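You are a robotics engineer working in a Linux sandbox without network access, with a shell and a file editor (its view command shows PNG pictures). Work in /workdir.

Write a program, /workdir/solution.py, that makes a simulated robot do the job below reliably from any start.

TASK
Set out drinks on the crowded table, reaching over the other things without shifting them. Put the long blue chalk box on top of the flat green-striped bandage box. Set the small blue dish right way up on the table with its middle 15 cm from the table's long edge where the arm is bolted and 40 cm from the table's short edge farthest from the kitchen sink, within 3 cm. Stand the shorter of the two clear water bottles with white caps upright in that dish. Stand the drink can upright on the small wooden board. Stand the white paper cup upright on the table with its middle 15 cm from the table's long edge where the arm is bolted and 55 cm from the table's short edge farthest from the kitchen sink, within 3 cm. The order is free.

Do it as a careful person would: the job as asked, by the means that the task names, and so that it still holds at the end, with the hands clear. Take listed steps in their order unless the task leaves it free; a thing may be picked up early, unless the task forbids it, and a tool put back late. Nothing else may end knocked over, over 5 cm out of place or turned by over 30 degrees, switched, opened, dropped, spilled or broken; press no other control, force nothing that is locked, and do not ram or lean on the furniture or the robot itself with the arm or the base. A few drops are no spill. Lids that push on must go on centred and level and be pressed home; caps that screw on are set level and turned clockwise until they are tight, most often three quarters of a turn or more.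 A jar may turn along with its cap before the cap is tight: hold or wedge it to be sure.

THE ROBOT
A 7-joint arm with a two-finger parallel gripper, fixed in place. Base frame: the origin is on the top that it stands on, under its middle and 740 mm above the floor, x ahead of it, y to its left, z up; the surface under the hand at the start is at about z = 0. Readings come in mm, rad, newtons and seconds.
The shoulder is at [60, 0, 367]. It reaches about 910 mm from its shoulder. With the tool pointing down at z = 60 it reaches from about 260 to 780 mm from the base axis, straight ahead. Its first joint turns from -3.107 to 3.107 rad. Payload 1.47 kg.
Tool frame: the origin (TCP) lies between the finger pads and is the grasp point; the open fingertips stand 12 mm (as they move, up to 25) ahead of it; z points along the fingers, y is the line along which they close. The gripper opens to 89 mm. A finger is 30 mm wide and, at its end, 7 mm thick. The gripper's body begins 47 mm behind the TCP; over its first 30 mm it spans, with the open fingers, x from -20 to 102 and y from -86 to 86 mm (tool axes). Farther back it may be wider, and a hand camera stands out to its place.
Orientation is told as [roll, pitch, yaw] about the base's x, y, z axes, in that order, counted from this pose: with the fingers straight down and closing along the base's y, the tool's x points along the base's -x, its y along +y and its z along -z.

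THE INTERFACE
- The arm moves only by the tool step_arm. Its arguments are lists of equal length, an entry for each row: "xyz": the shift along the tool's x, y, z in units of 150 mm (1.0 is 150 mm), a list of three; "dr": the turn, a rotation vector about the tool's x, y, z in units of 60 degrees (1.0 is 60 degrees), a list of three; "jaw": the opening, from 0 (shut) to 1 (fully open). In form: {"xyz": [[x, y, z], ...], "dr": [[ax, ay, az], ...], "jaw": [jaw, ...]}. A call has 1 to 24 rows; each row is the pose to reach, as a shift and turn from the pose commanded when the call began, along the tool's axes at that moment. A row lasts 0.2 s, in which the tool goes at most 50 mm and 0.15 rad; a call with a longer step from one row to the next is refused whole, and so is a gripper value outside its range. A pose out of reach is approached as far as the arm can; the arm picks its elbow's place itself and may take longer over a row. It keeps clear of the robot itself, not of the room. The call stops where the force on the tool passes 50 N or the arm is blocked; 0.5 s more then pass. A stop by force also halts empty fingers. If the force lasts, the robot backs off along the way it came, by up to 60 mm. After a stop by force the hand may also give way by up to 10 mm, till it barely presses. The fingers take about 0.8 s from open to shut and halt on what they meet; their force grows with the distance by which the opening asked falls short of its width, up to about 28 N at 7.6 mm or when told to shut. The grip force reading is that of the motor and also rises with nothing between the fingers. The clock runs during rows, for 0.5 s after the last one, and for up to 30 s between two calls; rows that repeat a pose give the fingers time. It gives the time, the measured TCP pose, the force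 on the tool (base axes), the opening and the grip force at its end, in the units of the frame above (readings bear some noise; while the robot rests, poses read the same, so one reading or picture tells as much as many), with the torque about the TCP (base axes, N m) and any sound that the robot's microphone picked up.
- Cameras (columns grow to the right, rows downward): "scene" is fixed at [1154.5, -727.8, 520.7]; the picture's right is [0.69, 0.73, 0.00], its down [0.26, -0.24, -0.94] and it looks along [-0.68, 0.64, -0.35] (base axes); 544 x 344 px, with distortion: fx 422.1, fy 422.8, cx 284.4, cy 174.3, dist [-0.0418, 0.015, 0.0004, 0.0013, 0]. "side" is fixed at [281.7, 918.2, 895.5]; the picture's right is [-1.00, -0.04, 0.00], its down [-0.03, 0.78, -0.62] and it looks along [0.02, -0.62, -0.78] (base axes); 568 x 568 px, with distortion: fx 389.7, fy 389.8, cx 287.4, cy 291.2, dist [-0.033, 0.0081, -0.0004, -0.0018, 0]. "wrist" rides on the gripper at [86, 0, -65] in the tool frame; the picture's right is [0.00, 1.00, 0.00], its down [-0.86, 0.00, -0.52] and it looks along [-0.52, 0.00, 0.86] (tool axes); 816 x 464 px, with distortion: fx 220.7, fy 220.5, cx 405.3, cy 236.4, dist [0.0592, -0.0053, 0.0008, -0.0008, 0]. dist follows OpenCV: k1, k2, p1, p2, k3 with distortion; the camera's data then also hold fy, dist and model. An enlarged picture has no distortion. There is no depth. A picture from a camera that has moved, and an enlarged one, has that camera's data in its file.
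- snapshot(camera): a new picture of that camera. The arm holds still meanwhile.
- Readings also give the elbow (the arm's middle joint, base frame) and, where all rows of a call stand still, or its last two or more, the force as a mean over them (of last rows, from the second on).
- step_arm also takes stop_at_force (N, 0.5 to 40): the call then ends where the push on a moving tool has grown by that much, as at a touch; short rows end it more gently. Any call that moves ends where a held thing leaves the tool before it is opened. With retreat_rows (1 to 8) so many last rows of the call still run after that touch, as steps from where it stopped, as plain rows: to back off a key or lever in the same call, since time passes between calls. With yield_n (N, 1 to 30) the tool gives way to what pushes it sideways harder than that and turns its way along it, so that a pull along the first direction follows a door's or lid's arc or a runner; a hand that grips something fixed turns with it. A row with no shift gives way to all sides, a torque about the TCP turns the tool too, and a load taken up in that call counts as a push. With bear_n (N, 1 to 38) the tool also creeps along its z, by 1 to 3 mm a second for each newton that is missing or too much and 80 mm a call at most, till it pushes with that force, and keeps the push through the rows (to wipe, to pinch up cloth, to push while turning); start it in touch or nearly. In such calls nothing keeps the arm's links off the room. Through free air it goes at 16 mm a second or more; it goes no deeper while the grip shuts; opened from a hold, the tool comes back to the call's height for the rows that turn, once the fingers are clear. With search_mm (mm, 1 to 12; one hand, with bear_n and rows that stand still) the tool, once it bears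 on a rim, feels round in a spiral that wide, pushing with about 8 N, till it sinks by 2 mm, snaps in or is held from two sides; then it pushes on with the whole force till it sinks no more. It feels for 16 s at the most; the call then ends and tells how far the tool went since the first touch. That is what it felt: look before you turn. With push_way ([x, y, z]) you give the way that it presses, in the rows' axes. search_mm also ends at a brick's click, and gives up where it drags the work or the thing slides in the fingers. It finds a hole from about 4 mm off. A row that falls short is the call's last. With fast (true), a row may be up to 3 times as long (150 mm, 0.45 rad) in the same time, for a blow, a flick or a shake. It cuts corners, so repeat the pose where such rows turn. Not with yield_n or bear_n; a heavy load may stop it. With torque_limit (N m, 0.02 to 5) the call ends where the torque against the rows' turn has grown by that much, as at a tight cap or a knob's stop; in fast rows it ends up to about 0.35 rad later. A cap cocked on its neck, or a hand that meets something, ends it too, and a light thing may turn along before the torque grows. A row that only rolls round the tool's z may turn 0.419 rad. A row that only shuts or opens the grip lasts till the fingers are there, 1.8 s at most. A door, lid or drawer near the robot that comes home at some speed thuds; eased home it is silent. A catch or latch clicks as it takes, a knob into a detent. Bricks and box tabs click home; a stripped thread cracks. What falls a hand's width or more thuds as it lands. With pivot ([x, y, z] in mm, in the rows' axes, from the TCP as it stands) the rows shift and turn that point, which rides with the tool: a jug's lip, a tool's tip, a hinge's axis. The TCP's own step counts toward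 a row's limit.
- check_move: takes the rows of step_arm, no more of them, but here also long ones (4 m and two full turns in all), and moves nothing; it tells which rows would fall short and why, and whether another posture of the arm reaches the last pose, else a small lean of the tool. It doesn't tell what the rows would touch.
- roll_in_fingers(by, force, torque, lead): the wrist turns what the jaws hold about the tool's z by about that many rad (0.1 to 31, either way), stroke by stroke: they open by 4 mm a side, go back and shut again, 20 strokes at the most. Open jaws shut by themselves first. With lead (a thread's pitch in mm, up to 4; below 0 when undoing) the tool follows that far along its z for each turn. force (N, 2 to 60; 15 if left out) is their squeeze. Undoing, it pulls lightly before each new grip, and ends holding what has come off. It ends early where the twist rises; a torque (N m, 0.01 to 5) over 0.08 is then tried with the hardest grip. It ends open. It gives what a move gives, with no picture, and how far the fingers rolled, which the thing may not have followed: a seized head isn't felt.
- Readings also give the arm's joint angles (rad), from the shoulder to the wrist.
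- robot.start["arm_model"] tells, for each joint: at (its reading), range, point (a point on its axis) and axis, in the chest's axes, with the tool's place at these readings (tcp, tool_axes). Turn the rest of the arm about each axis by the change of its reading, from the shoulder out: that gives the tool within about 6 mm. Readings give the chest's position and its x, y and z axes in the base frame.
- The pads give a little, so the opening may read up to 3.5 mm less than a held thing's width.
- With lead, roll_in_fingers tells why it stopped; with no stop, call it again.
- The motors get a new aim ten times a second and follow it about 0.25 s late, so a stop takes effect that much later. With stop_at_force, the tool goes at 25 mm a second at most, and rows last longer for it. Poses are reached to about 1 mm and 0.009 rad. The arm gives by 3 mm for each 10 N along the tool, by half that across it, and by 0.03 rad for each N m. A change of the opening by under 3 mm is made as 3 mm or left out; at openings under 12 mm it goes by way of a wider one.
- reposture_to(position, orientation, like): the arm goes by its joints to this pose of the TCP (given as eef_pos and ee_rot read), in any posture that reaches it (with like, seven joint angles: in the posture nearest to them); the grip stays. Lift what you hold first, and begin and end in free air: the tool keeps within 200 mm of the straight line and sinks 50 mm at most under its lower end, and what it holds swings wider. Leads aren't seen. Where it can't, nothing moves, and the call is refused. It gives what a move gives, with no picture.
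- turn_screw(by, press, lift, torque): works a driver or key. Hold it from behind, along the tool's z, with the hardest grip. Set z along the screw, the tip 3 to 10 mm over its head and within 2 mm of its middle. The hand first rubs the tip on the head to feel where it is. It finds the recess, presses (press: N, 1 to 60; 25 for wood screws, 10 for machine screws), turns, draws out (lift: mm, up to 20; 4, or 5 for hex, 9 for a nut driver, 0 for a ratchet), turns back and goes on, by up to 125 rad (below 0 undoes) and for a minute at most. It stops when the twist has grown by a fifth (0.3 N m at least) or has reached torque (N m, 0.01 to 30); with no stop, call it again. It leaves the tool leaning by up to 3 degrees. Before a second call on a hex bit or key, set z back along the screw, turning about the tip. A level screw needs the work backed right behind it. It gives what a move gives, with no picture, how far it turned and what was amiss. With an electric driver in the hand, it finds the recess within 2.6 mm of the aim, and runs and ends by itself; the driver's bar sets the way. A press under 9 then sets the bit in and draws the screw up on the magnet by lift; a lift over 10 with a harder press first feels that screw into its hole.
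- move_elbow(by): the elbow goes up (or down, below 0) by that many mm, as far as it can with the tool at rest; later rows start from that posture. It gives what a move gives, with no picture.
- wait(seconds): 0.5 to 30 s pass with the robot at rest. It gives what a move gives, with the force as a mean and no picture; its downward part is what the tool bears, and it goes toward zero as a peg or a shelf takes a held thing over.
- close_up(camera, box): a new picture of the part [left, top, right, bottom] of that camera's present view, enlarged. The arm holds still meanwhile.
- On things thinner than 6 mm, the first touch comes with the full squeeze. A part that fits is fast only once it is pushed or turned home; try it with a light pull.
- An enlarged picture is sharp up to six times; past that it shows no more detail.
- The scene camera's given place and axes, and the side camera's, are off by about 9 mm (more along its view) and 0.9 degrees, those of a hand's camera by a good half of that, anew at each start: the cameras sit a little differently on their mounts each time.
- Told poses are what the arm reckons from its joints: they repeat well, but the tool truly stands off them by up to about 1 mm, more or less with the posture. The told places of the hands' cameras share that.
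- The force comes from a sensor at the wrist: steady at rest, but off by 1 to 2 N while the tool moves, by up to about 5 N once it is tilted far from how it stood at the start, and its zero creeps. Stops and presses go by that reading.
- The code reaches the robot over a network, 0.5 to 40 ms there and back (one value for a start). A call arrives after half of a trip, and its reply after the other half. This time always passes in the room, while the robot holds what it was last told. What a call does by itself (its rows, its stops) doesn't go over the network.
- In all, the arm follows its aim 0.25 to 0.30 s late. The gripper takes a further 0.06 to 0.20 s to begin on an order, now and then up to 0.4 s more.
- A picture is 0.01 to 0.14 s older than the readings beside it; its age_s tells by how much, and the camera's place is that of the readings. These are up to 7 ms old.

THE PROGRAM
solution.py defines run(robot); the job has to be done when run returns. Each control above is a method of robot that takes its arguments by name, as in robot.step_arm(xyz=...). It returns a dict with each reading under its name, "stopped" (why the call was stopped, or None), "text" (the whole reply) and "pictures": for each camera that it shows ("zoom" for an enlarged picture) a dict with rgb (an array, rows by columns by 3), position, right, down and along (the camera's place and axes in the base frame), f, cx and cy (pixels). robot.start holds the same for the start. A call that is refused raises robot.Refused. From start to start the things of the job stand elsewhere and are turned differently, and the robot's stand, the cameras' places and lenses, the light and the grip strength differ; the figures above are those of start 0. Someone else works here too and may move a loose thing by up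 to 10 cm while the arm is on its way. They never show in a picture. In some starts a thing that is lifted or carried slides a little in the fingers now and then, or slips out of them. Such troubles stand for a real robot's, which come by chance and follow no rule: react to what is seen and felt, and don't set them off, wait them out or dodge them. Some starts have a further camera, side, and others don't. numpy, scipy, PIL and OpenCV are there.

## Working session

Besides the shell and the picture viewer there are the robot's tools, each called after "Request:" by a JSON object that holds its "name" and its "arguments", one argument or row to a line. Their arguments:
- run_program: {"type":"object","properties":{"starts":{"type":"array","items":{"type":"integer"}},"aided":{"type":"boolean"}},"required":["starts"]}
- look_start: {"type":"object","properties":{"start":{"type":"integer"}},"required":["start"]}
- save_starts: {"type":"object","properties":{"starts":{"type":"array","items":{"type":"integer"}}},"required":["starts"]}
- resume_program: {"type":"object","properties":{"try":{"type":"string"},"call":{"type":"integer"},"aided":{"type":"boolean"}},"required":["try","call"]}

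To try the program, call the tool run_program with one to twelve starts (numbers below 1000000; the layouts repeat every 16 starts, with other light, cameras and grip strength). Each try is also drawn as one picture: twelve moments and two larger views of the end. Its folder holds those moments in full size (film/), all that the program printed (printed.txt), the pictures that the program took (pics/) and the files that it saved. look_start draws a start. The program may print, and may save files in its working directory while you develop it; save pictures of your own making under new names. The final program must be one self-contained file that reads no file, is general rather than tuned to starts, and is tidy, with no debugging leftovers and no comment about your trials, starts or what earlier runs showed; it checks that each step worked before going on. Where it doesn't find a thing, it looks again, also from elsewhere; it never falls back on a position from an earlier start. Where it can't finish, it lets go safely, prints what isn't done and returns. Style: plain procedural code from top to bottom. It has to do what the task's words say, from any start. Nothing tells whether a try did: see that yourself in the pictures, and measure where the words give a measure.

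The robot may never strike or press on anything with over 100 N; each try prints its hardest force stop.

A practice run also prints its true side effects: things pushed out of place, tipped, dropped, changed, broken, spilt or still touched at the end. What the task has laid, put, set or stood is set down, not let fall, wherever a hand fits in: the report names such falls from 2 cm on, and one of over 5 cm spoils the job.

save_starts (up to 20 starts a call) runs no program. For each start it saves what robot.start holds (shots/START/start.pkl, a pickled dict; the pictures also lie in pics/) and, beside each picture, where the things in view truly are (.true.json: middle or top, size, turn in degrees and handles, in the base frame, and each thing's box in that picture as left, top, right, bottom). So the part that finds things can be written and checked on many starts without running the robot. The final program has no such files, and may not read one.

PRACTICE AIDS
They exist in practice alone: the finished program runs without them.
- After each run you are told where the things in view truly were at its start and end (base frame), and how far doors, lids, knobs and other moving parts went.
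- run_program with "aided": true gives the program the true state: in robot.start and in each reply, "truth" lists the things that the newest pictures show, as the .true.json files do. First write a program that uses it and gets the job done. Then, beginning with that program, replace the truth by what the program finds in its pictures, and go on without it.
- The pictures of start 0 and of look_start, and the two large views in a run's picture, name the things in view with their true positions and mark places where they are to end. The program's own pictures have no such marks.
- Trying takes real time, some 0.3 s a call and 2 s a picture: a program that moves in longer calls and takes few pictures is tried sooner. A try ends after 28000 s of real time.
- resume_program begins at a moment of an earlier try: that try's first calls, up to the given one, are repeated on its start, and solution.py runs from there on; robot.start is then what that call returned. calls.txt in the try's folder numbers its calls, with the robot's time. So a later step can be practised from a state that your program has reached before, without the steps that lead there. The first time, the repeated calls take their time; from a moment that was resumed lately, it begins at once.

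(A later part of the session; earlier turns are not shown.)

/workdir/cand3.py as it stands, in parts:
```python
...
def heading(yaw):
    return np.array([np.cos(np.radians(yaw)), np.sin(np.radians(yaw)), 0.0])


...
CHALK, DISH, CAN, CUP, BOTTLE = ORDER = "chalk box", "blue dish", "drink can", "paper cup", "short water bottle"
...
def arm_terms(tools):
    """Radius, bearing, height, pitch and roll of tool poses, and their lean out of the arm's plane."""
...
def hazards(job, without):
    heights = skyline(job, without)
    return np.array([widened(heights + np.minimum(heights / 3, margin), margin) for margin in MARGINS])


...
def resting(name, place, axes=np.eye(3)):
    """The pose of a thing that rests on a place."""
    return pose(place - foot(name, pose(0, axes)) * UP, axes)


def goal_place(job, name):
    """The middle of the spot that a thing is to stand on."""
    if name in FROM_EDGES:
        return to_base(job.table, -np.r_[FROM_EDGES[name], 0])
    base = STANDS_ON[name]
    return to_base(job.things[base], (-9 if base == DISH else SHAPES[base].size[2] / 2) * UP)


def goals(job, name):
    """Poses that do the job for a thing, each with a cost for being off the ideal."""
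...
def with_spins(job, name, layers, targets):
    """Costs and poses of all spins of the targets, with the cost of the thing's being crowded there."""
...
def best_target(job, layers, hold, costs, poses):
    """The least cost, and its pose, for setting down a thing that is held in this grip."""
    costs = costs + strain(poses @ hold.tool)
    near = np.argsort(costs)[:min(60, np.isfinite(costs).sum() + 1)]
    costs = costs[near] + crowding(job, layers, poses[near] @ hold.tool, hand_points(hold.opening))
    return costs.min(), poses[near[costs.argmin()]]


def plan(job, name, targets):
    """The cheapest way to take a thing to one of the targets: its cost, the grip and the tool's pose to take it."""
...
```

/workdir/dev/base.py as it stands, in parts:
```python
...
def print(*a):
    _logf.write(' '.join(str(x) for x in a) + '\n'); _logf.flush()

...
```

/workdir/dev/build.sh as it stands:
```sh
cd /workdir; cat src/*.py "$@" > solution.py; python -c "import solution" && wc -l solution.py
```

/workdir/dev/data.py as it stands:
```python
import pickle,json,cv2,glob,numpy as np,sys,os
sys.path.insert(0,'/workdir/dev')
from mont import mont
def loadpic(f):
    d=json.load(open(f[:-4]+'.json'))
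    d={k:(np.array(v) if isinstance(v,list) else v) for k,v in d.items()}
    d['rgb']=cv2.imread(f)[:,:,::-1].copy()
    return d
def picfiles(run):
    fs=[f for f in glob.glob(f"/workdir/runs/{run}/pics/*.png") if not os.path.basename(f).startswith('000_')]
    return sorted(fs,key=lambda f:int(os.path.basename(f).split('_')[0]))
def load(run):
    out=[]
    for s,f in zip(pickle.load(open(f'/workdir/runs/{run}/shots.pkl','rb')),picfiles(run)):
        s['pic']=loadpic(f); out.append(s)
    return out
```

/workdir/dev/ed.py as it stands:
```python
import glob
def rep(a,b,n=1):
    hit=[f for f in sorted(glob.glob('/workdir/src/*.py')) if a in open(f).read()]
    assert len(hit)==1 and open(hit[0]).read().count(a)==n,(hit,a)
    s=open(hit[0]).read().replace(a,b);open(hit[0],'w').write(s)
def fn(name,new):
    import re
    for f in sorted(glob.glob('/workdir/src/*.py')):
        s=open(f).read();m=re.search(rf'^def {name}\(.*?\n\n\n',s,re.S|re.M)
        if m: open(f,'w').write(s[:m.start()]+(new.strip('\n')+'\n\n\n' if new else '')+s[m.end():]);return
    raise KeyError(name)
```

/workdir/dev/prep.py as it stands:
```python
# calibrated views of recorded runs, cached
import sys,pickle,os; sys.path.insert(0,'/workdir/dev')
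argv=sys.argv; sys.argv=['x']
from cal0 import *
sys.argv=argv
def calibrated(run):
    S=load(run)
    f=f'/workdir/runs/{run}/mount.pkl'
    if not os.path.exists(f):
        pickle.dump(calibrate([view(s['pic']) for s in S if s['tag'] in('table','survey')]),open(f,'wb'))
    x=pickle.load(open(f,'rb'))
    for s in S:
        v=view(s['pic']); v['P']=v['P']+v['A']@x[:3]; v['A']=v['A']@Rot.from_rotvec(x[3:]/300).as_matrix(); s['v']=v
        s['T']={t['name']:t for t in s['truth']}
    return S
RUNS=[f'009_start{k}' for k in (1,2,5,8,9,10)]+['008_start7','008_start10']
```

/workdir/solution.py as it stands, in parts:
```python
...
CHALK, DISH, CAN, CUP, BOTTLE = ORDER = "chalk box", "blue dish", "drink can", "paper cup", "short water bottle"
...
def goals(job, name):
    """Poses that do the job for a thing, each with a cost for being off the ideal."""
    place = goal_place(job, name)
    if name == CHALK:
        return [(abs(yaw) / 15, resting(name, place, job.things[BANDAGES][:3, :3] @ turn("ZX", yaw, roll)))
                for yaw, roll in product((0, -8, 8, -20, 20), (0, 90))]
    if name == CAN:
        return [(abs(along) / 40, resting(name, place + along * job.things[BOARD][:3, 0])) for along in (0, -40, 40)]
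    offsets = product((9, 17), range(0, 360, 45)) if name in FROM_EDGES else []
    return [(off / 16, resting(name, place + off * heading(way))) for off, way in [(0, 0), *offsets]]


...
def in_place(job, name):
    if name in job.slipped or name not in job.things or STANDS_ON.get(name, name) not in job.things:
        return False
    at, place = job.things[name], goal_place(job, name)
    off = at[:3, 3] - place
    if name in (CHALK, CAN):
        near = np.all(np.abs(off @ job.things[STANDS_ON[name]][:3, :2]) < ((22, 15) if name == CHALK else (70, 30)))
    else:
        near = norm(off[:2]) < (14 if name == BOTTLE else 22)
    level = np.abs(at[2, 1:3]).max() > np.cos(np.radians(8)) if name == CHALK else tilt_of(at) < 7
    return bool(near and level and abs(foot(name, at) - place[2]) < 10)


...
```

```bash
cd /workdir; grep "bottle" runs/036_start409/log.txt | grep search | cut -c1-120; grep -h "set_down" runs/036_start40[09]/log.txt runs/036_start323/log.txt| cut -c1-130; cat > tmp/t.py <<'E'
exec(open('dev/lib.py').read())
for run in ('036_start409','036_start400','036_start323','036_start410','036_start402'):
    job=SimpleNamespace(**pickle.load(open(f'runs/{run}/job.pkl','rb')));job.failed_grips=[]
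    for n in (CHALK,DISH,CAN): job.things[n]=goals(job,n)[0][1]
    place=goal_place(job,CUP);out=[]
    for off in (0,6,9,12,14,17):
        T=[(0,resting(CUP,place+off*heading(w))) for w in range(0,360,45)]
        c,h,t=plan(job,CUP,T)
        if h is None: out.append(f'{off}:inf');continue
        cs,ps=with_spins(job,CUP,hazards(job,[CUP]),T);c2,tg=best_target(job,hazards(job,[CUP]),h,cs,ps)
        out.append(f'{off}:{c:.2f}{np.rint(np.r_[arm_terms(tg@h.tool)])[[0,3,4,5]].astype(int).tolist()}')
    print(run,*out)
E
python3 tmp/t.py
```

```text
 37 p12   40s search short water bottle r620 0.65 [312,778,64] t0 err[-0.4,2.0,0.8] T0 | 0.42 d129
 37 p12   40s search tall water bottle r620 0.51 [438,766,100] t0 | 0.21 d363
268 p61  335s search short water bottle r140 0.54 [311,777,64] t0 err[-0.5,1.1,1.3] T0 | 0.30 d128
306 p67  382s search short water bottle r140 0.40 [22,411,67] t0 err[-0.8,1.3,0.0] T0
315 p70  390s search short water bottle r140 0.37 [22,411,67] t0 err[-0.8,1.2,0.4] T0
 76 p21  114s set_down True [695,31,70,6,2,0] dz0.0 F[0.4,0.4,0.2] q[0.5,1.0,0.0,1.2,0.0,0.8,-0.0]
121 p29  169s set_down True [411,48,38,-17,90,0] dz5.8 F[0.4,0.6,0.4] q[0.8,0.6,0.0,2.2,-0.0,0.7,-1.5]
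173 p41  226s set_down True [490,24,89,-6,0,0] dz-0.5 F[0.2,-0.1,-2.1] q[0.4,0.5,0.0,2.1,-0.0,0.7,0.0]
221 p49  282s set_down True [260,49,55,-11,-77,-2] dz-0.4 F[0.7,0.4,0.5] q[0.6,0.2,0.2,2.8,-0.3,0.3,1.6]
279 p61  350s set_down True [362,48,130,24,0,0] dz1.5 F[-0.3,-1.1,0.3] q[0.8,0.1,0.0,2.9,0.0,-0.3,-0.0]
 94 p24  131s set_down True [732,78,79,12,0,0] dz4.6 F[0.3,0.0,0.2] q[1.4,1.1,0.0,1.1,0.0,0.7,-0.0]
135 p32  180s set_down True [360,95,35,17,-90,0] dz2.3 F[-0.2,0.1,0.3] q[1.6,0.5,0.0,2.8,0.0,-0.4,1.6]
187 p44  240s set_down True [524,72,93,-6,0,0] dz1.9 F[0.1,-0.1,-2.0] q[1.2,0.6,0.0,1.9,-0.0,0.7,0.0]
236 p52  302s set_down True [310,99,57,-11,-77,-2] dz2.2 F[0.3,0.2,0.3] q[1.6,0.3,0.1,2.6,-0.2,0.4,1.5]
294 p64  371s set_down True [407,95,131,36,0,0] dz3.3 F[0.7,0.1,0.3] q[1.6,0.3,0.1,2.9,0.0,-0.7,-0.0]
 76 p21  114s set_down True [695,31,71,6,2,0] dz0.5 F[-0.1,-0.5,0.4] q[0.5,1.1,0.0,1.2,0.0,0.8,-0.0]
119 p29  169s set_down True [411,47,34,-17,-90,0] dz1.4 F[0.4,-0.4,0.6] q[0.8,0.6,0.0,2.2,0.0,0.7,1.6]
169 p41  226s set_down True [490,23,89,6,0,0] dz-1.1 F[0.5,-0.2,-2.1] q[0.4,0.5,0.0,2.3,-0.0,0.3,0.0]
217 p49  285s set_down True [252,49,54,-11,-77,-2] dz-0.5 F[0.2,-0.8,-0.2] q[0.6,0.2,0.2,2.8,-0.3,0.3,1.6]
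275 p61  348s set_down True [360,47,130,24,0,0] dz1.9 F[0.2,-0.6,0.1] q[1.0,0.1,-0.2,3.0,-0.1,-0.3,0.1]
036_start409 0:27.62[293, -11, -77, -3] 6:6.92[299, -11, 77, 3] 9:6.92[302, -11, 77, 3] 12:2.92[305, -11, -77, -3] 14:2.92[307, -11, -77, -3] 17:2.92[310, -11, -77, -3]
036_start400 0:2.92[248, -11, -77, -2] 6:1.42[254, -11, -77, -2] 9:1.42[257, -11, -77, -2] 12:1.42[260, -11, -77, -2] 14:1.42[262, -11, -77, -2] 17:0.72[259, -11, -77, -2]
036_start323 0:1.42[247, -11, 77, 2] 6:1.42[253, -11, 77, 2] 9:0.72[253, -11, -77, -2] 12:0.72[255, -11, 77, 2] 14:0.72[256, -11, -77, -2] 17:0.72[264, -11, 77, 2]
036_start410 0:0.81[230, -11, -77, -2] 6:0.81[236, -11, -77, -2] 9:0.81[239, -11, -77, -2] 12:0.81[242, -11, -77, -2] 14:0.81[244, -11, -77, -2] 17:0.81[247, -11, -77, -2]
036_start402 0:0.72[297, -11, -77, -3] 6:0.72[302, -11, -77, -3] 9:0.72[305, -11, -77, -3] 12:0.72[308, -11, 77, 3] 14:0.72[310, -11, 77, 3] 17:0.72[313, -11, 77, 3]
```

```bash
cd /workdir; cat > tmp/e.py <<'E'
exec(open('dev/ed.py').read())
rep('product((9, 17), range(0, 360, 45))','product((7, 14), range(0, 360, 45))')
rep('(14 if name == BOTTLE else 22)','(14 if name == BOTTLE else 20)')
E
python3 tmp/e.py; sh dev/build.sh; cp solution.py cand4.py; awk 'length>120' solution.py
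```

```text
1259 solution.py
```

Request:
{"name": "run_program", "arguments": {
  "starts": [512,515,517,519,520,521,522,523,525,527]
}}

```text
start 512: the program ran to its end; ended at 432 s after 353 calls; force stops 0; side effects: none; picture: runs/037_start512/film.png
truly, at the start (base frame, mm): blue chalk box middle [491.0, 172.0, 43.0], turned 43.0 degrees; bandage box middle [661.0, 355.0, 31.0], turned 33.0 degrees; blue dish middle [549.0, 240.0, 24.0], turned 45.0 degrees; bare table strip top [120.0, 120.0, 0.0], turned 45.0 degrees; small water bottle middle [769.0, 328.0, 63.0], turned -5.0 degrees; drink can middle [322.0, 25.0, 53.0], turned 104.0 degrees; small wooden board middle [509.0, 195.0, 6.0], turned 45.0 degrees; paper cup middle [756.0, -130.0, 80.0], turned 18.0 degrees; red wooden block middle [609.0, 281.0, 21.0], turned 45.0 degrees; large glasses case lid middle [682.0, 162.0, 45.0], turned to -0.0 degrees (shut 0.0, open 108.0); low grey mug middle [503.0, 6.0, 32.0], turned 70.0 degrees; green cup middle [596.0, 55.0, 29.0], turned 100.0 degrees; large glasses case middle [682.0, 162.0, 14.0], turned -17.0 degrees; small water bottle cap middle [769.0, 328.0, 124.0], turned -5.0 degrees; white memo pad middle [666.0, 346.0, 10.0], turned 37.0 degrees; toothbrush middle [649.0, -57.0, 69.0], turned 72.0 degrees
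truly, at the end (base frame, mm): blue chalk box middle [658.0, 353.0, 59.0], turned 33.0 degrees; bandage box middle [661.0, 355.0, 31.0], turned 33.0 degrees; blue dish middle [302.0, 267.0, 13.0], turned -112.0 degrees; bare table strip top [120.0, 120.0, 0.0], turned 45.0 degrees; small water bottle middle [302.0, 268.0, 67.0], turned 27.0 degrees; drink can middle [509.0, 195.0, 64.0], turned 122.0 degrees; small wooden board middle [509.0, 195.0, 6.0], turned 45.0 degrees; paper cup middle [202.0, 167.0, 35.0], turned -132.0 degrees; red wooden block middle [609.0, 281.0, 21.0], turned 45.0 degrees; small water bottle cap middle [302.0, 268.0, 128.0], turned 27.0 degrees; large glasses case lid middle [682.0, 162.0, 45.0], turned to -0.0 degrees (shut 0.0, open 108.0); white memo pad middle [666.0, 346.0, 10.0], turned 37.0 degrees; large glasses case middle [682.0, 162.0, 14.0], turned -17.0 degrees; green cup middle [596.0, 55.0, 29.0], turned 100.0 degrees; water bottle cap middle [850.0, 230.0, 186.0], turned 10.0 degrees; green cup middle [779.0, 232.0, 29.0], turned -72.0 degrees
truly, parts that move: large glasses case lid turns from 0 (shut) to 108 (open) degrees: -0 at the start, -0 to -0 on the way, -0 at the end; flashlight switch slides from 0 (shut) to 7 (open) mm: -0 at the start, -0 to -0 on the way, -0 at the end; red tin lid turns from 0 (shut) to 108 (open) degrees: -0 at the start, -0 to -0 on the way, -0 at the end; thick catalog cover turns from 0 (shut) to 175 (open) degrees: -0 at the start, -0 to -0 on the way, -0 at the end; phone lid turns from 0 (shut) to 155 (open) degrees: -0 at the start, -0 to -0 on the way, -0 at the end
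The chalk box is in its place.
The blue dish is in its place.
The drink can is in its place.
The paper cup is in its place.
The short water bottle is in its place.

start 515: the program ran to its end; ended at 474 s after 384 calls; force stops 0; side effects: none; picture: runs/037_start515/film.png
truly, at the start (base frame, mm): blue chalk box middle [491.0, 172.0, 43.0], turned 43.0 degrees; bandage box middle [661.0, 355.0, 31.0], turned 33.0 degrees; blue dish middle [549.0, 240.0, 24.0], turned 45.0 degrees; bare table strip top [120.0, 120.0, 0.0], turned 45.0 degrees; small water bottle middle [769.0, 328.0, 63.0], turned -5.0 degrees; drink can middle [338.0, 126.0, 53.0], turned -17.0 degrees; small wooden board middle [509.0, 195.0, 6.0], turned 45.0 degrees; paper cup middle [756.0, -130.0, 80.0], turned 18.0 degrees; red wooden block middle [609.0, 281.0, 21.0], turned 45.0 degrees
truly, at the end (base frame, mm): blue chalk box middle [660.0, 353.0, 59.0], turned 33.0 degrees; bandage box middle [661.0, 355.0, 31.0], turned 33.0 degrees; blue dish middle [304.0, 267.0, 13.0], turned 24.0 degrees; bare table strip top [120.0, 120.0, 0.0], turned 45.0 degrees; small water bottle middle [305.0, 265.0, 67.0], turned 32.0 degrees; drink can middle [513.0, 195.0, 64.0], turned -32.0 degrees; small wooden board middle [509.0, 195.0, 6.0], turned 45.0 degrees; paper cup middle [203.0, 165.0, 35.0], turned -69.0 degrees; red wooden block middle [611.0, 277.0, 21.0], turned 50.0 degrees; small water bottle cap middle [305.0, 265.0, 128.0], turned 32.0 degrees; large glasses case lid middle [682.0, 162.0, 45.0], turned to -0.0 degrees (shut 0.0, open 108.0); white memo pad middle [666.0, 346.0, 10.0], turned 37.0 degrees; large glasses case middle [682.0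, 162.0, 14.0], turned -17.0 degrees; green cup middle [596.0, 55.0, 29.0], turned 100.0 degrees; water bottle cap middle [850.0, 230.0, 186.0], turned 10.0 degrees; green cup middle [779.0, 232.0, 29.0], turned -72.0 degrees
truly, parts that move: flashlight switch slides from 0 (shut) to 7 (open) mm: -0 at the start, -0 to -0 on the way, -0 at the end; red tin lid turns from 0 (shut) to 108 (open) degrees: -0 at the start, -0 to -0 on the way, -0 at the end; thick catalog cover turns from 0 (shut) to 175 (open) degrees: -0 at the start, -0 to -0 on the way, -0 at the end; large glasses case lid turns from 0 (shut) to 108 (open) degrees: -0 at the start, -0 to -0 on the way, -0 at the end; phone lid turns from 0 (shut) to 155 (open) degrees: -0 at the start, -0 to -0 on the way, -0 at the end; green book cover turns from 0 (shut) to 175 (open) degrees: -0 at the start, -0 to -0 on the way, -0 at the end
The chalk box is in its place.
The blue dish is in its place.
The drink can is in its place.
The paper cup is in its place.
The short water bottle is in its place.

start 517: the program ran to its end; ended at 499 s after 404 calls; force stops 0; side effects: none; picture: runs/037_start517/film.png
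truly, at the start (base frame, mm): blue chalk box middle [526.0, 207.0, 43.0], turned 43.0 degrees; bandage box middle [696.0, 390.0, 31.0], turned 33.0 degrees; blue dish middle [584.0, 276.0, 24.0], turned 45.0 degrees; bare table strip top [156.0, 156.0, 0.0], turned 45.0 degrees; small water bottle middle [805.0, 363.0, 63.0], turned -5.0 degrees; drink can middle [338.0, 61.0, 53.0], turned -171.0 degrees; small wooden board middle [545.0, 230.0, 6.0], turned 45.0 degrees; paper cup middle [791.0, -94.0, 80.0], turned 18.0 degrees; low grey mug middle [538.0, 41.0, 32.0], turned 70.0 degrees; green cup middle [632.0, 91.0, 29.0], turned 100.0 degrees; white mug middle [584.0, -60.0, 42.0], turned -128.0 degrees; toothbrush middle [685.0, -22.0, 69.0], turned 72.0 degrees; green cup middle [477.0, -122.0, 29.0], turned -139.0 degrees; vitamin bottle cap middle [617.0, -120.0, 71.0], turned 150.0 degrees; red tin lid middle [675.0, -40.0, 52.0], turned to -0.0 degrees (shut 0.0, open 108.0); marker cap middle [419.0, -182.0, 72.0], turned -24.0 degrees
truly, at the end (base frame, mm): blue chalk box middle [695.0, 390.0, 59.0], turned 33.0 degrees; bandage box middle [696.0, 390.0, 31.0], turned 33.0 degrees; blue dish middle [336.0, 298.0, 13.0], turned 65.0 degrees; bare table strip top [156.0, 156.0, 0.0], turned 45.0 degrees; small water bottle middle [335.0, 298.0, 67.0], turned 16.0 degrees; drink can middle [544.0, 230.0, 64.0], turned -158.0 degrees; small wooden board middle [545.0, 230.0, 6.0], turned 45.0 degrees; paper cup middle [234.0, 198.0, 35.0], turned -77.0 degrees; red wooden block middle [644.0, 316.0, 21.0], turned 45.0 degrees; small water bottle cap middle [335.0, 298.0, 128.0], turned 16.0 degrees; large glasses case lid middle [718.0, 197.0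, 45.0], turned to -0.0 degrees (shut 0.0, open 108.0); white memo pad middle [702.0, 382.0, 10.0], turned 37.0 degrees; large glasses case middle [718.0, 197.0, 14.0], turned -17.0 degrees; green cup middle [632.0, 91.0, 29.0], turned 100.0 degrees; water bottle cap middle [885.0, 266.0, 186.0], turned 10.0 degrees; green cup middle [815.0, 268.0, 29.0], turned -72.0 degrees
truly, parts that move: red tin lid turns from 0 (shut) to 108 (open) degrees: -0 at the start, -0 to -0 on the way, -0 at the end; flashlight switch slides from 0 (shut) to 7 (open) mm: -0 at the start, -0 to -0 on the way, -0 at the end; thick catalog cover turns from 0 (shut) to 175 (open) degrees: -0 at the start, -0 to -0 on the way, -0 at the end; large glasses case lid turns from 0 (shut) to 108 (open) degrees: -0 at the start, -0 to -0 on the way, -0 at the end; phone lid turns from 0 (shut) to 155 (open) degrees: -0 at the start, -0 to -0 on the way, -0 at the end; green book cover turns from 0 (shut) to 175 (open) degrees: -0 at the start, -0 to -0 on the way, -0 at the end
The chalk box is in its place.
The blue dish is in its place.
The drink can is in its place.
The paper cup is in its place.
The short water bottle is in its place.

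start 519: the program ran to its end; ended at 463 s after 372 calls; force stops 0; side effects: none; picture: runs/037_start519/film.png
truly, at the start (base frame, mm): blue chalk box middle [519.0, -226.0, 43.0], turned -2.0 degrees; bandage box middle [768.0, -216.0, 31.0], turned -12.0 degrees; blue dish middle [608.0, -218.0, 24.0], turned 0.0 degrees; bare table strip top [220.0, 0.0, 0.0], turned 0.0 degrees; small water bottle middle [826.0, -312.0, 63.0], turned -50.0 degrees; drink can middle [273.0, -130.0, 53.0], turned -9.0 degrees; small wooden board middle [548.0, -222.0, 6.0], turned 0.0 degrees; paper cup middle [493.0, -626.0, 80.0], turned -27.0 degrees; red wooden block middle [679.0, -232.0, 21.0], turned 0.0 degrees; low grey mug middle [410.0, -351.0, 32.0], turned 25.0 degrees; green cup middle [511.0, -382.0, 29.0], turned 55.0 degrees; large glasses case lid middle [647.0, -368.0, 45.0], turned to -0.0 degrees (shut 0.0, open 108.0)
truly, at the end (base frame, mm): blue chalk box middle [769.0, -214.0, 59.0], turned 168.0 degrees; bandage box middle [768.0, -216.0, 31.0], turned -12.0 degrees; blue dish middle [457.0, -24.0, 13.0], turned 19.0 degrees; bare table strip top [220.0, 0.0, 0.0], turned 0.0 degrees; small water bottle middle [459.0, -23.0, 67.0], turned -30.0 degrees; drink can middle [550.0, -220.0, 64.0], turned -2.0 degrees; small wooden board middle [548.0, -222.0, 6.0], turned 0.0 degrees; paper cup middle [306.0, -24.0, 35.0], turned -140.0 degrees; small water bottle cap middle [459.0, -23.0, 128.0], turned -30.0 degrees; red wooden block middle [679.0, -232.0, 21.0], turned 0.0 degrees; large glasses case lid middle [647.0, -368.0, 45.0], turned to -0.0 degrees (shut 0.0, open 108.0); white memo pad middle [766.0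, -226.0, 10.0], turned -8.0 degrees; large glasses case middle [647.0, -368.0, 14.0], turned -62.0 degrees; green cup middle [511.0, -382.0, 29.0], turned 55.0 degrees; water bottle cap middle [814.0, -438.0, 186.0], turned -35.0 degrees; green cup middle [766.0, -387.0, 29.0], turned -117.0 degrees
truly, parts that move: large glasses case lid turns from 0 (shut) to 108 (open) degrees: -0 at the start, -0 to -0 on the way, -0 at the end; flashlight switch slides from 0 (shut) to 7 (open) mm: -0 at the start, -0 to -0 on the way, -0 at the end; red tin lid turns from 0 (shut) to 108 (open) degrees: -0 at the start, -0 to -0 on the way, -0 at the end; thick catalog cover turns from 0 (shut) to 175 (open) degrees: -0 at the start, -0 to -0 on the way, -0 at the end; phone lid turns from 0 (shut) to 155 (open) degrees: -0 at the start, -0 to -0 on the way, -0 at the end
The chalk box is in its place.
The blue dish is in its place.
The drink can is in its place.
The paper cup is in its place.
The short water bottle is in its place.

start 520: the program ran to its end; ended at 434 s after 354 calls; force stops 0; side effects: none; picture: runs/037_start520/film.png
truly, at the start (base frame, mm): blue chalk box middle [469.0, -226.0, 43.0], turned -2.0 degrees; bandage box middle [718.0, -216.0, 31.0], turned -12.0 degrees; blue dish middle [558.0, -218.0, 24.0], turned 0.0 degrees; bare table strip top [170.0, 0.0, 0.0], turned 0.0 degrees; small water bottle middle [776.0, -312.0, 63.0], turned -50.0 degrees; drink can middle [216.0, -175.0, 53.0], turned 90.0 degrees; small wooden board middle [498.0, -222.0, 6.0], turned 0.0 degrees; paper cup middle [443.0, -626.0, 80.0], turned -27.0 degrees; red wooden block middle [629.0, -232.0, 21.0], turned 0.0 degrees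; low grey mug middle [360.0, -351.0, 32.0], turned 25.0 degrees; large glasses case lid middle [597.0, -368.0, 45.0], turned to -0.0 degrees (shut 0.0, open 108.0); green cup middle [461.0, -382.0, 29.0], turned 55.0 degrees; white memo pad middle [716.0, -226.0, 10.0], turned -8.0 degrees; large glasses case middle [597.0, -368.0, 14.0], turned -62.0 degrees; small water bottle cap middle [776.0, -312.0, 124.0], turned -50.0 degrees
truly, at the end (base frame, mm): blue chalk box middle [715.0, -216.0, 59.0], turned -12.0 degrees; bandage box middle [718.0, -216.0, 31.0], turned -12.0 degrees; blue dish middle [404.0, -26.0, 13.0], turned -159.0 degrees; bare table strip top [170.0, 0.0, 0.0], turned 0.0 degrees; small water bottle middle [404.0, -27.0, 67.0], turned -31.0 degrees; drink can middle [498.0, -222.0, 64.0], turned 111.0 degrees; small wooden board middle [498.0, -222.0, 6.0], turned 0.0 degrees; paper cup middle [256.0, -26.0, 35.0], turned -111.0 degrees; small water bottle cap middle [404.0, -27.0, 128.0], turned -31.0 degrees; red wooden block middle [629.0, -232.0, 21.0], turned 0.0 degrees; large glasses case lid middle [597.0, -368.0, 45.0], turned to -0.0 degrees (shut 0.0, open 108.0); white memo pad middle [716.0, -226.0, 10.0], turned -8.0 degrees; large glasses case middle [597.0, -368.0, 14.0], turned -62.0 degrees; green cup middle [461.0, -382.0, 29.0], turned 55.0 degrees; water bottle cap middle [764.0, -438.0, 186.0], turned -35.0 degrees; green cup middle [716.0, -387.0, 29.0], turned -117.0 degrees
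truly, parts that move: large glasses case lid turns from 0 (shut) to 108 (open) degrees: -0 at the start, -0 to -0 on the way, -0 at the end; flashlight switch slides from 0 (shut) to 7 (open) mm: -0 at the start, -0 to -0 on the way, -0 at the end; red tin lid turns from 0 (shut) to 108 (open) degrees: -0 at the start, -0 to -0 on the way, -0 at the end; thick catalog cover turns from 0 (shut) to 175 (open) degrees: -0 at the start, -0 to -0 on the way, -0 at the end; phone lid turns from 0 (shut) to 155 (open) degrees: -0 at the start, -0 to -0 on the way, -0 at the end
The chalk box is in its place.
The blue dish is in its place.
The drink can is in its place.
The paper cup is in its place.
The short water bottle is in its place.

start 521: the program ran to its end; ended at 453 s after 375 calls; force stops 0; side effects: none; picture: runs/037_start521/film.png
truly, at the start (base frame, mm): blue chalk box middle [226.0, 469.0, 43.0], turned 88.0 degrees; bandage box middle [216.0, 718.0, 31.0], turned 78.0 degrees; blue dish middle [218.0, 558.0, 24.0], turned 90.0 degrees; bare table strip top [0.0, 170.0, 0.0], turned 90.0 degrees; small water bottle middle [312.0, 776.0, 63.0], turned 40.0 degrees; drink can middle [242.0, 181.0, 53.0], turned 23.0 degrees; small wooden board middle [222.0, 498.0, 6.0], turned 90.0 degrees; paper cup middle [626.0, 443.0, 80.0], turned 63.0 degrees
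truly, at the end (base frame, mm): blue chalk box middle [215.0, 716.0, 59.0], turned 78.0 degrees; bandage box middle [216.0, 718.0, 31.0], turned 78.0 degrees; blue dish middle [28.0, 406.0, 13.0], turned 110.0 degrees; bare table strip top [0.0, 170.0, 0.0], turned 90.0 degrees; small water bottle middle [28.0, 406.0, 67.0], turned 63.0 degrees; drink can middle [222.0, 498.0, 64.0], turned 49.0 degrees; small wooden board middle [222.0, 498.0, 6.0], turned 90.0 degrees; paper cup middle [26.0, 269.0, 35.0], turned -29.0 degrees; red wooden block middle [232.0, 629.0, 21.0], turned 90.0 degrees; small water bottle cap middle [28.0, 406.0, 128.0], turned 63.0 degrees; large glasses case lid middle [368.0, 597.0, 45.0], turned to -0.0 degrees (shut 0.0, open 108.0); white memo pad middle [226.0, 716.0, 10.0], turned 82.0 degrees; large glasses case middle [368.0, 597.0, 14.0], turned 28.0 degrees; green cup middle [382.0, 461.0, 29.0], turned 145.0 degrees; water bottle cap middle [438.0, 764.0, 186.0], turned 55.0 degrees; green cup middle [386.0, 716.0, 29.0], turned -27.0 degrees
truly, parts that move: flashlight switch slides from 0 (shut) to 7 (open) mm: -0 at the start, -0 to -0 on the way, -0 at the end; small glasses case lid turns from 0 (shut) to 108 (open) degrees: -0 at the start, -0 to -0 on the way, -0 at the end; red tin lid turns from 0 (shut) to 108 (open) degrees: -0 at the start, -0 to -0 on the way, -0 at the end; thick catalog cover turns from 0 (shut) to 175 (open) degrees: -0 at the start, -0 to -0 on the way, -0 at the end; large glasses case lid turns from 0 (shut) to 108 (open) degrees: -0 at the start, -0 to -0 on the way, -0 at the end; phone lid turns from 0 (shut) to 155 (open) degrees: -0 at the start, -0 to -0 on the way, -0 at the end
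The chalk box is in its place.
The blue dish is in its place.
The drink can is in its place.
The paper cup is in its place.
The short water bottle is in its place.

start 522: the program ran to its end; ended at 486 s after 387 calls; force stops 0; side effects: none; picture: runs/037_start522/film.png
truly, at the start (base frame, mm): blue chalk box middle [469.0, -226.0, 43.0], turned -2.0 degrees; bandage box middle [718.0, -216.0, 31.0], turned -12.0 degrees; blue dish middle [558.0, -218.0, 24.0], turned 0.0 degrees; bare table strip top [170.0, 0.0, 0.0], turned 0.0 degrees; small water bottle middle [776.0, -312.0, 63.0], turned -50.0 degrees; drink can middle [159.0, -160.0, 53.0], turned 68.0 degrees; small wooden board middle [498.0, -222.0, 6.0], turned 0.0 degrees; paper cup middle [443.0, -626.0, 80.0], turned -27.0 degrees; marker cap middle [118.0, -425.0, 72.0], turned -69.0 degrees; green cup middle [201.0, -423.0, 29.0], turned 176.0 degrees; low grey mug middle [360.0, -351.0, 32.0], turned 25.0 degrees; vitamin bottle cap middle [302.0, -521.0, 71.0], turned 105.0 degrees; white mug middle [321.0, -455.0, 42.0], turned -173.0 degrees; flashlight switch middle [175.0, -537.0, 60.0], slid to -0.0 (shut 0.0, open 7.0); green marker middle [84.0, -442.0, 47.0], turned -69.0 degrees; white charger middle [235.0, -496.0, 20.0], turned -29.0 degrees
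truly, at the end (base frame, mm): blue chalk box middle [716.0, -214.0, 59.0], turned -12.0 degrees; bandage box middle [718.0, -216.0, 31.0], turned -12.0 degrees; blue dish middle [408.0, -24.0, 13.0], turned -153.0 degrees; bare table strip top [170.0, 0.0, 0.0], turned 0.0 degrees; small water bottle middle [410.0, -24.0, 67.0], turned -11.0 degrees; drink can middle [500.0, -223.0, 64.0], turned 97.0 degrees; small wooden board middle [498.0, -222.0, 6.0], turned 0.0 degrees; paper cup middle [257.0, -24.0, 35.0], turned -97.0 degrees; small water bottle cap middle [410.0, -24.0, 128.0], turned -11.0 degrees; red wooden block middle [629.0, -232.0, 21.0], turned 0.0 degrees; white memo pad middle [716.0, -226.0, 10.0], turned -8.0 degrees; large glasses case lid middle [597.0, -368.0, 45.0], turned to -0.0 degrees (shut 0.0, open 108.0); large glasses case middle [597.0, -368.0, 14.0], turned -62.0 degrees; green cup middle [461.0, -382.0, 29.0], turned 55.0 degrees; water bottle cap middle [764.0, -438.0, 186.0], turned -35.0 degrees; green cup middle [716.0, -387.0, 29.0], turned -117.0 degrees
truly, parts that move: flashlight switch slides from 0 (shut) to 7 (open) mm: -0 at the start, -0 to -0 on the way, -0 at the end; red tin lid turns from 0 (shut) to 108 (open) degrees: -0 at the start, -0 to -0 on the way, -0 at the end; thick catalog cover turns from 0 (shut) to 175 (open) degrees: -0 at the start, -0 to -0 on the way, -0 at the end; large glasses case lid turns from 0 (shut) to 108 (open) degrees: -0 at the start, -0 to -0 on the way, -0 at the end; phone lid turns from 0 (shut) to 155 (open) degrees: -0 at the start, -0 to -0 on the way, -0 at the end
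The chalk box is in its place.
The blue dish is in its place.
The drink can is in its place.
The paper cup is in its place.
The short water bottle is in its place.

start 523: the program ran to its end; ended at 439 s after 371 calls; force stops 0; side effects: none; picture: runs/037_start523/film.png
truly, at the start (base frame, mm): blue chalk box middle [526.0, 207.0, 43.0], turned 43.0 degrees; bandage box middle [696.0, 390.0, 31.0], turned 33.0 degrees; blue dish middle [584.0, 276.0, 24.0], turned 45.0 degrees; bare table strip top [156.0, 156.0, 0.0], turned 45.0 degrees; small water bottle middle [805.0, 363.0, 63.0], turned -5.0 degrees; drink can middle [313.0, 57.0, 53.0], turned 39.0 degrees; small wooden board middle [545.0, 230.0, 6.0], turned 45.0 degrees; paper cup middle [791.0, -94.0, 80.0], turned 18.0 degrees; red wooden block middle [644.0, 316.0, 21.0], turned 45.0 degrees; large glasses case lid middle [718.0, 197.0, 45.0], turned to -0.0 degrees (shut 0.0, open 108.0); low grey mug middle [538.0, 41.0, 32.0], turned 70.0 degrees; green cup middle [632.0, 91.0, 29.0], turned 100.0 degrees; white memo pad middle [702.0, 382.0, 10.0], turned 37.0 degrees; large glasses case middle [718.0, 197.0, 14.0], turned -17.0 degrees; small water bottle cap middle [805.0, 363.0, 124.0], turned -5.0 degrees; toothbrush middle [685.0, -22.0, 69.0], turned 72.0 degrees
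truly, at the end (base frame, mm): blue chalk box middle [695.0, 391.0, 59.0], turned 33.0 degrees; bandage box middle [696.0, 390.0, 31.0], turned 33.0 degrees; blue dish middle [342.0, 304.0, 13.0], turned 66.0 degrees; bare table strip top [156.0, 156.0, 0.0], turned 45.0 degrees; small water bottle middle [342.0, 307.0, 67.0], turned 21.0 degrees; drink can middle [546.0, 233.0, 64.0], turned 54.0 degrees; small wooden board middle [545.0, 230.0, 6.0], turned 45.0 degrees; paper cup middle [235.0, 199.0, 35.0], turned -76.0 degrees; red wooden block middle [644.0, 316.0, 21.0], turned 45.0 degrees; small water bottle cap middle [342.0, 307.0, 128.0], turned 21.0 degrees; large glasses case lid middle [718.0, 197.0, 45.0], turned to -0.0 degrees (shut 0.0, open 108.0); white memo pad middle [702.0, 382.0, 10.0], turned 37.0 degrees; large glasses case middle [718.0, 197.0, 14.0], turned -17.0 degrees; green cup middle [632.0, 91.0, 29.0], turned 100.0 degrees; water bottle cap middle [885.0, 266.0, 186.0], turned 10.0 degrees; green cup middle [815.0, 268.0, 29.0], turned -72.0 degrees
truly, parts that move: large glasses case lid turns from 0 (shut) to 108 (open) degrees: -0 at the start, -0 to -0 on the way, -0 at the end; flashlight switch slides from 0 (shut) to 7 (open) mm: -0 at the start, -0 to -0 on the way, -0 at the end; red tin lid turns from 0 (shut) to 108 (open) degrees: -0 at the start, -0 to -0 on the way, -0 at the end; thick catalog cover turns from 0 (shut) to 175 (open) degrees: -0 at the start, -0 to -0 on the way, -0 at the end; phone lid turns from 0 (shut) to 155 (open) degrees: -0 at the start, -0 to -0 on the way, -0 at the end
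The chalk box is in its place.
The blue dish is in its place.
The drink can is in its place.
The paper cup is in its place.
The short water bottle is in its place.

start 525: the program ran to its end; ended at 458 s after 373 calls; force stops 0; side effects: none; picture: runs/037_start525/film.png
truly, at the start (base frame, mm): blue chalk box middle [526.0, 207.0, 43.0], turned 43.0 degrees; bandage box middle [696.0, 390.0, 31.0], turned 33.0 degrees; blue dish middle [584.0, 276.0, 24.0], turned 45.0 degrees; bare table strip top [156.0, 156.0, 0.0], turned 45.0 degrees; small water bottle middle [805.0, 363.0, 63.0], turned -5.0 degrees; drink can middle [292.0, -19.0, 53.0], turned -77.0 degrees; small wooden board middle [545.0, 230.0, 6.0], turned 45.0 degrees; paper cup middle [791.0, -94.0, 80.0], turned 18.0 degrees
truly, at the end (base frame, mm): blue chalk box middle [693.0, 390.0, 59.0], turned 33.0 degrees; bandage box middle [696.0, 390.0, 31.0], turned 33.0 degrees; blue dish middle [340.0, 306.0, 13.0], turned 64.0 degrees; bare table strip top [156.0, 156.0, 0.0], turned 45.0 degrees; small water bottle middle [340.0, 307.0, 67.0], turned 17.0 degrees; drink can middle [545.0, 231.0, 64.0], turned -47.0 degrees; small wooden board middle [545.0, 230.0, 6.0], turned 45.0 degrees; paper cup middle [231.0, 198.0, 35.0], turned -133.0 degrees; red wooden block middle [644.0, 316.0, 21.0], turned 45.0 degrees; small water bottle cap middle [340.0, 307.0, 128.0], turned 17.0 degrees; large glasses case lid middle [718.0, 197.0, 45.0], turned to -0.0 degrees (shut 0.0, open 108.0); white memo pad middle [702.0, 382.0, 10.0], turned 37.0 degrees; large glasses case middle [718.0, 197.0, 14.0], turned -17.0 degrees; green cup middle [632.0, 91.0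, 29.0], turned 100.0 degrees; water bottle cap middle [885.0, 266.0, 186.0], turned 10.0 degrees; green cup middle [815.0, 268.0, 29.0], turned -72.0 degrees
truly, parts that move: flashlight switch slides from 0 (shut) to 7 (open) mm: -0 at the start, -0 to -0 on the way, -0 at the end; red tin lid turns from 0 (shut) to 108 (open) degrees: -0 at the start, -0 to -0 on the way, -0 at the end; thick catalog cover turns from 0 (shut) to 175 (open) degrees: -0 at the start, -0 to -0 on the way, -0 at the end; large glasses case lid turns from 0 (shut) to 108 (open) degrees: -0 at the start, -0 to -0 on the way, -0 at the end; phone lid turns from 0 (shut) to 155 (open) degrees: -0 at the start, -0 to -0 on the way, -0 at the end
The chalk box is in its place.
The blue dish is in its place.
The drink can is in its place.
The paper cup is in its place.
The short water bottle is in its place.

start 527: the program ran to its end; ended at 444 s after 371 calls; force stops 0; side effects: none; picture: runs/037_start527/film.png
truly, at the start (base frame, mm): blue chalk box middle [526.0, 207.0, 43.0], turned 43.0 degrees; bandage box middle [696.0, 390.0, 31.0], turned 33.0 degrees; blue dish middle [584.0, 276.0, 24.0], turned 45.0 degrees; bare table strip top [156.0, 156.0, 0.0], turned 45.0 degrees; small water bottle middle [805.0, 363.0, 63.0], turned -5.0 degrees; drink can middle [307.0, -13.0, 53.0], turned -54.0 degrees; small wooden board middle [545.0, 230.0, 6.0], turned 45.0 degrees; paper cup middle [791.0, -94.0, 80.0], turned 18.0 degrees; marker cap middle [419.0, -182.0, 72.0], turned -24.0 degrees; vitamin bottle cap middle [617.0, -120.0, 71.0], turned 150.0 degrees; green cup middle [477.0, -122.0, 29.0], turned -139.0 degrees; low grey mug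 middle [538.0, 41.0, 32.0], turned 70.0 degrees; white mug middle [584.0, -60.0, 42.0], turned -128.0 degrees; flashlight switch middle [539.0, -221.0, 60.0], slid to -0.0 (shut 0.0, open 7.0); white charger middle [552.0, -149.0, 20.0], turned 16.0 degrees; flashlight middle [550.0, -223.0, 47.0], turned 146.0 degrees
truly, at the end (base frame, mm): blue chalk box middle [694.0, 391.0, 59.0], turned 33.0 degrees; bandage box middle [696.0, 390.0, 31.0], turned 33.0 degrees; blue dish middle [332.0, 298.0, 13.0], turned 65.0 degrees; bare table strip top [156.0, 156.0, 0.0], turned 45.0 degrees; small water bottle middle [331.0, 300.0, 67.0], turned 18.0 degrees; drink can middle [544.0, 231.0, 64.0], turned -26.0 degrees; small wooden board middle [545.0, 230.0, 6.0], turned 45.0 degrees; paper cup middle [231.0, 198.0, 35.0], turned -79.0 degrees; red wooden block middle [644.0, 316.0, 21.0], turned 45.0 degrees; small water bottle cap middle [331.0, 300.0, 128.0], turned 18.0 degrees; large glasses case lid middle [718.0, 197.0, 45.0], turned to -0.0 degrees (shut 0.0, open 108.0); white memo pad middle [702.0, 382.0, 10.0], turned 37.0 degrees; large glasses case middle [718.0, 197.0, 14.0], turned -17.0 degrees; green cup middle [632.0, 91.0, 29.0], turned 100.0 degrees; water bottle cap middle [885.0, 266.0, 186.0], turned 10.0 degrees; green cup middle [815.0, 268.0, 29.0], turned -72.0 degrees
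truly, parts that move: flashlight switch slides from 0 (shut) to 7 (open) mm: -0 at the start, -0 to -0 on the way, -0 at the end; red tin lid turns from 0 (shut) to 108 (open) degrees: -0 at the start, -0 to -0 on the way, -0 at the end; thick catalog cover turns from 0 (shut) to 175 (open) degrees: -0 at the start, -0 to -0 on the way, -0 at the end; large glasses case lid turns from 0 (shut) to 108 (open) degrees: -0 at the start, -0 to -0 on the way, -0 at the end; phone lid turns from 0 (shut) to 155 (open) degrees: -0 at the start, -0 to -0 on the way, -0 at the end
The chalk box is in its place.
The blue dish is in its place.
The drink can is in its place.
The paper cup is in its place.
The short water bottle is in its place.
```

```bash
cd /workdir; cmp solution.py cand4.py && echo same; ls runs | tail -15; for N in 515 517 519 522; do echo "== $N"; awk '{printf "%s%s ", (NR%20==1? "\n" $1 "@" $2 ": ":""), substr($4,1,1)}' runs/037_start$N/calls.txt; echo; cat runs/037_start$N/printed.txt | head -20; done
```

```text
same
036_start404
036_start406
036_start409
036_start410
036_start412
037_start512
037_start515
037_start517
037_start519
037_start520
037_start521
037_start522
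037_start523
037_start525
037_start527
== 515

1@3.4: r w c r w c r w c r w c r w c r w c r w 
21@22.2: c r w c r w c r w c r w c r w c r w c r 
41@72.0: w c r w c r w c r w c r w c r s s w c s 
61@97.4: w c s s r r r r r r w c s w s w s s s r 
81@126.7: w c r w c r w c r w c r w c r w c r s s 
101@150.9: w c s w c s s r r r r r r s w s w s s s 
121@179.7: r w c r w c r w c r w c r w c r w c r w 
141@197.4: c r w c r w c r s s w c s w c s s r r r 
161@221.9: r w c s w s w s s s r w c r w c r w c r 
181@247.9: r w c r w c r w c r s s w c s s s r w c 
201@272.6: r w c r w c r w c r w c r w c r w c r w 
221@292.3: c r w c r s s w c s w c s s r r r r r r 
241@320.5: r r r r r r s w s w s s s r w c r w c r 
261@347.9: w c r w c r w c r w c r r r w c r w c r 
281@367.5: w c r s s w c s w c s s r r r r r r r r 
301@394.0: r r w c s w s w s s s r w c r w c r w c 
321@416.9: r w c r w c r w c r w c r w c r w c r w 
341@432.3: c r w c r w c r w c r w c r w c r w c r 
361@451.3: w c r w c r r w c r w c r w c r w c r w 
381@471.3: c r w c 
The chalk box is in its place.
The blue dish is in its place.
The drink can is in its place.
The paper cup is in its place.
The short water bottle is in its place.
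== 517

1@3.4: r w c r w c r w c r w c r w c r w c r w 
21@23.4: c r w c r w c r w c r w c r w c r r w c 
41@74.7: r w c r w c r w c r w c r w c r s s w c 
61@100.4: s w c s s r r r r r r w c s r r w c s r 
81@125.2: r w c s r r w c s w s s w s s s r w c r 
101@152.2: w c r w c r w c r w c r w c r s s w c s 
121@178.7: w c s s r r r r r r s w s w s s s r w c 
141@206.5: r w c r w c r r w c r w c r w c r w c r 
161@225.8: w c r w c r s s w c s w c s s r r r r r 
181@251.1: r w c s w s w s s s r w c r w c r w c r 
201@277.4: r w c r w c r w c r s s w c s s s r w c 
221@301.1: r w c r w c r w c r w c r w c r w c r w 
241@319.2: c r w c r s s w c s w c s s r r r r r r 
261@347.4: r r r r r r s w s w s s s r w c r w c r 
281@373.1: w c r w c r w c r w c r r r w c r w c r 
301@392.7: w c r s s w c s w c s s r r r r r r r r 
321@419.1: r r w c s w s w s s s r w c r w c r w c 
341@442.9: r w c r w c r w c r w c r w c r w c r w 
361@458.5: c r w c r w c r w c r w c r w c r w c r 
381@478.8: w c r w c r r w c r w c r w c r w c r w 
401@496.2: c r w c 
The chalk box is in its place.
The blue dish is in its place.
The drink can is in its place.
The paper cup is in its place.
The short water bottle is in its place.
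== 519

1@3.3: r w c r w c r w c r r w c r w c r w c r 
21@22.9: w c r w c r w c r w c r w c r w c r r w 
41@73.0: c r w c r w c r w c r w c r w c r s s w 
61@98.3: c s w c s s r r r r r r r r w c s r r w 
81@123.0: c s r r w c s r r w c s w s s w s s s r 
101@151.4: w c r w c r w c r w c r w c r w c r s s 
121@175.4: w c s w c s s r r r r r r s w s w s s s 
141@203.6: r w c r w c r w c r r w c r w c r w c r 
161@223.0: w c r w c r w c r s s w c s w c s s r r 
181@247.2: r r r r w c s w s w s s s r w c r w c r 
201@271.2: w c r r w c r w c r w c r s s w c s w c 
221@297.7: s s r r r r r r r r r r r r s w s w s s 
241@325.3: s r w c r w c r w c r w c r w c r w c r 
261@344.4: r r w c r w c r w c r s s w c s w c s s 
281@372.2: r r r r r r r r r r w c s w s w s s s r 
301@396.0: w c r w c r w c r w c r w c r w c r w c 
321@412.3: r w c r w c r w c r w c r w c r w c r w 
341@429.7: c r w c r w c r w c r w c r r w c r w c 
361@451.4: r w c r w c r w c r w c 
The chalk box is in its place.
The blue dish is in its place.
The drink can is in its place.
The paper cup is in its place.
The short water bottle is in its place.
== 522

1@3.1: r w c r w c r w c r r w c r w c r w c r 
21@23.3: w c r w c r w c r w c r w c r w c r w c 
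41@75.2: r w c r w c r w c r w c r w c r s s w c 
61@97.8: s w c s s r r r r r r w c s w s w s s s 
81@126.2: r w c r w c r w c r w c r w c r w c r s 
101@150.7: s w c s s s r w c r w c r w c r w c r w 
121@171.2: c r w c r s s w c s w c s s r r r r r r 
141@198.8: r r s w s w s w s s s r w c r w c r w c 
161@224.7: r w c r w c r w c s s s w c r w c r w c 
181@252.6: r s s w c s w c s s r r r r r r r r w c 
201@276.5: s w s w s s s r w c r w c r w c r r w c 
221@303.6: r w c r w c r s s w c s w c s s r r r r 
241@330.0: r r r r r r r r s w s w s s s r w c r w 
261@355.1: c r w c r w c r w c r w c r r r w c r w 
281@373.7: c r w c r s s w c s w c s s r r r r r r 
301@400.8: r r r r w c s w s w s s s r w c r w c r 
321@424.1: w c r w c r w c r w c r w c r w c r w c 
341@440.4: r w c r w c r w c r w c r w c r w c r w 
361@458.2: c r w c r w c r r w c r w c r w c r w c 
381@481.8: r w c r w c 
The chalk box is in its place.
The blue dish is in its place.
The drink can is in its place.
The paper cup is in its place.
The short water bottle is in its place.
```

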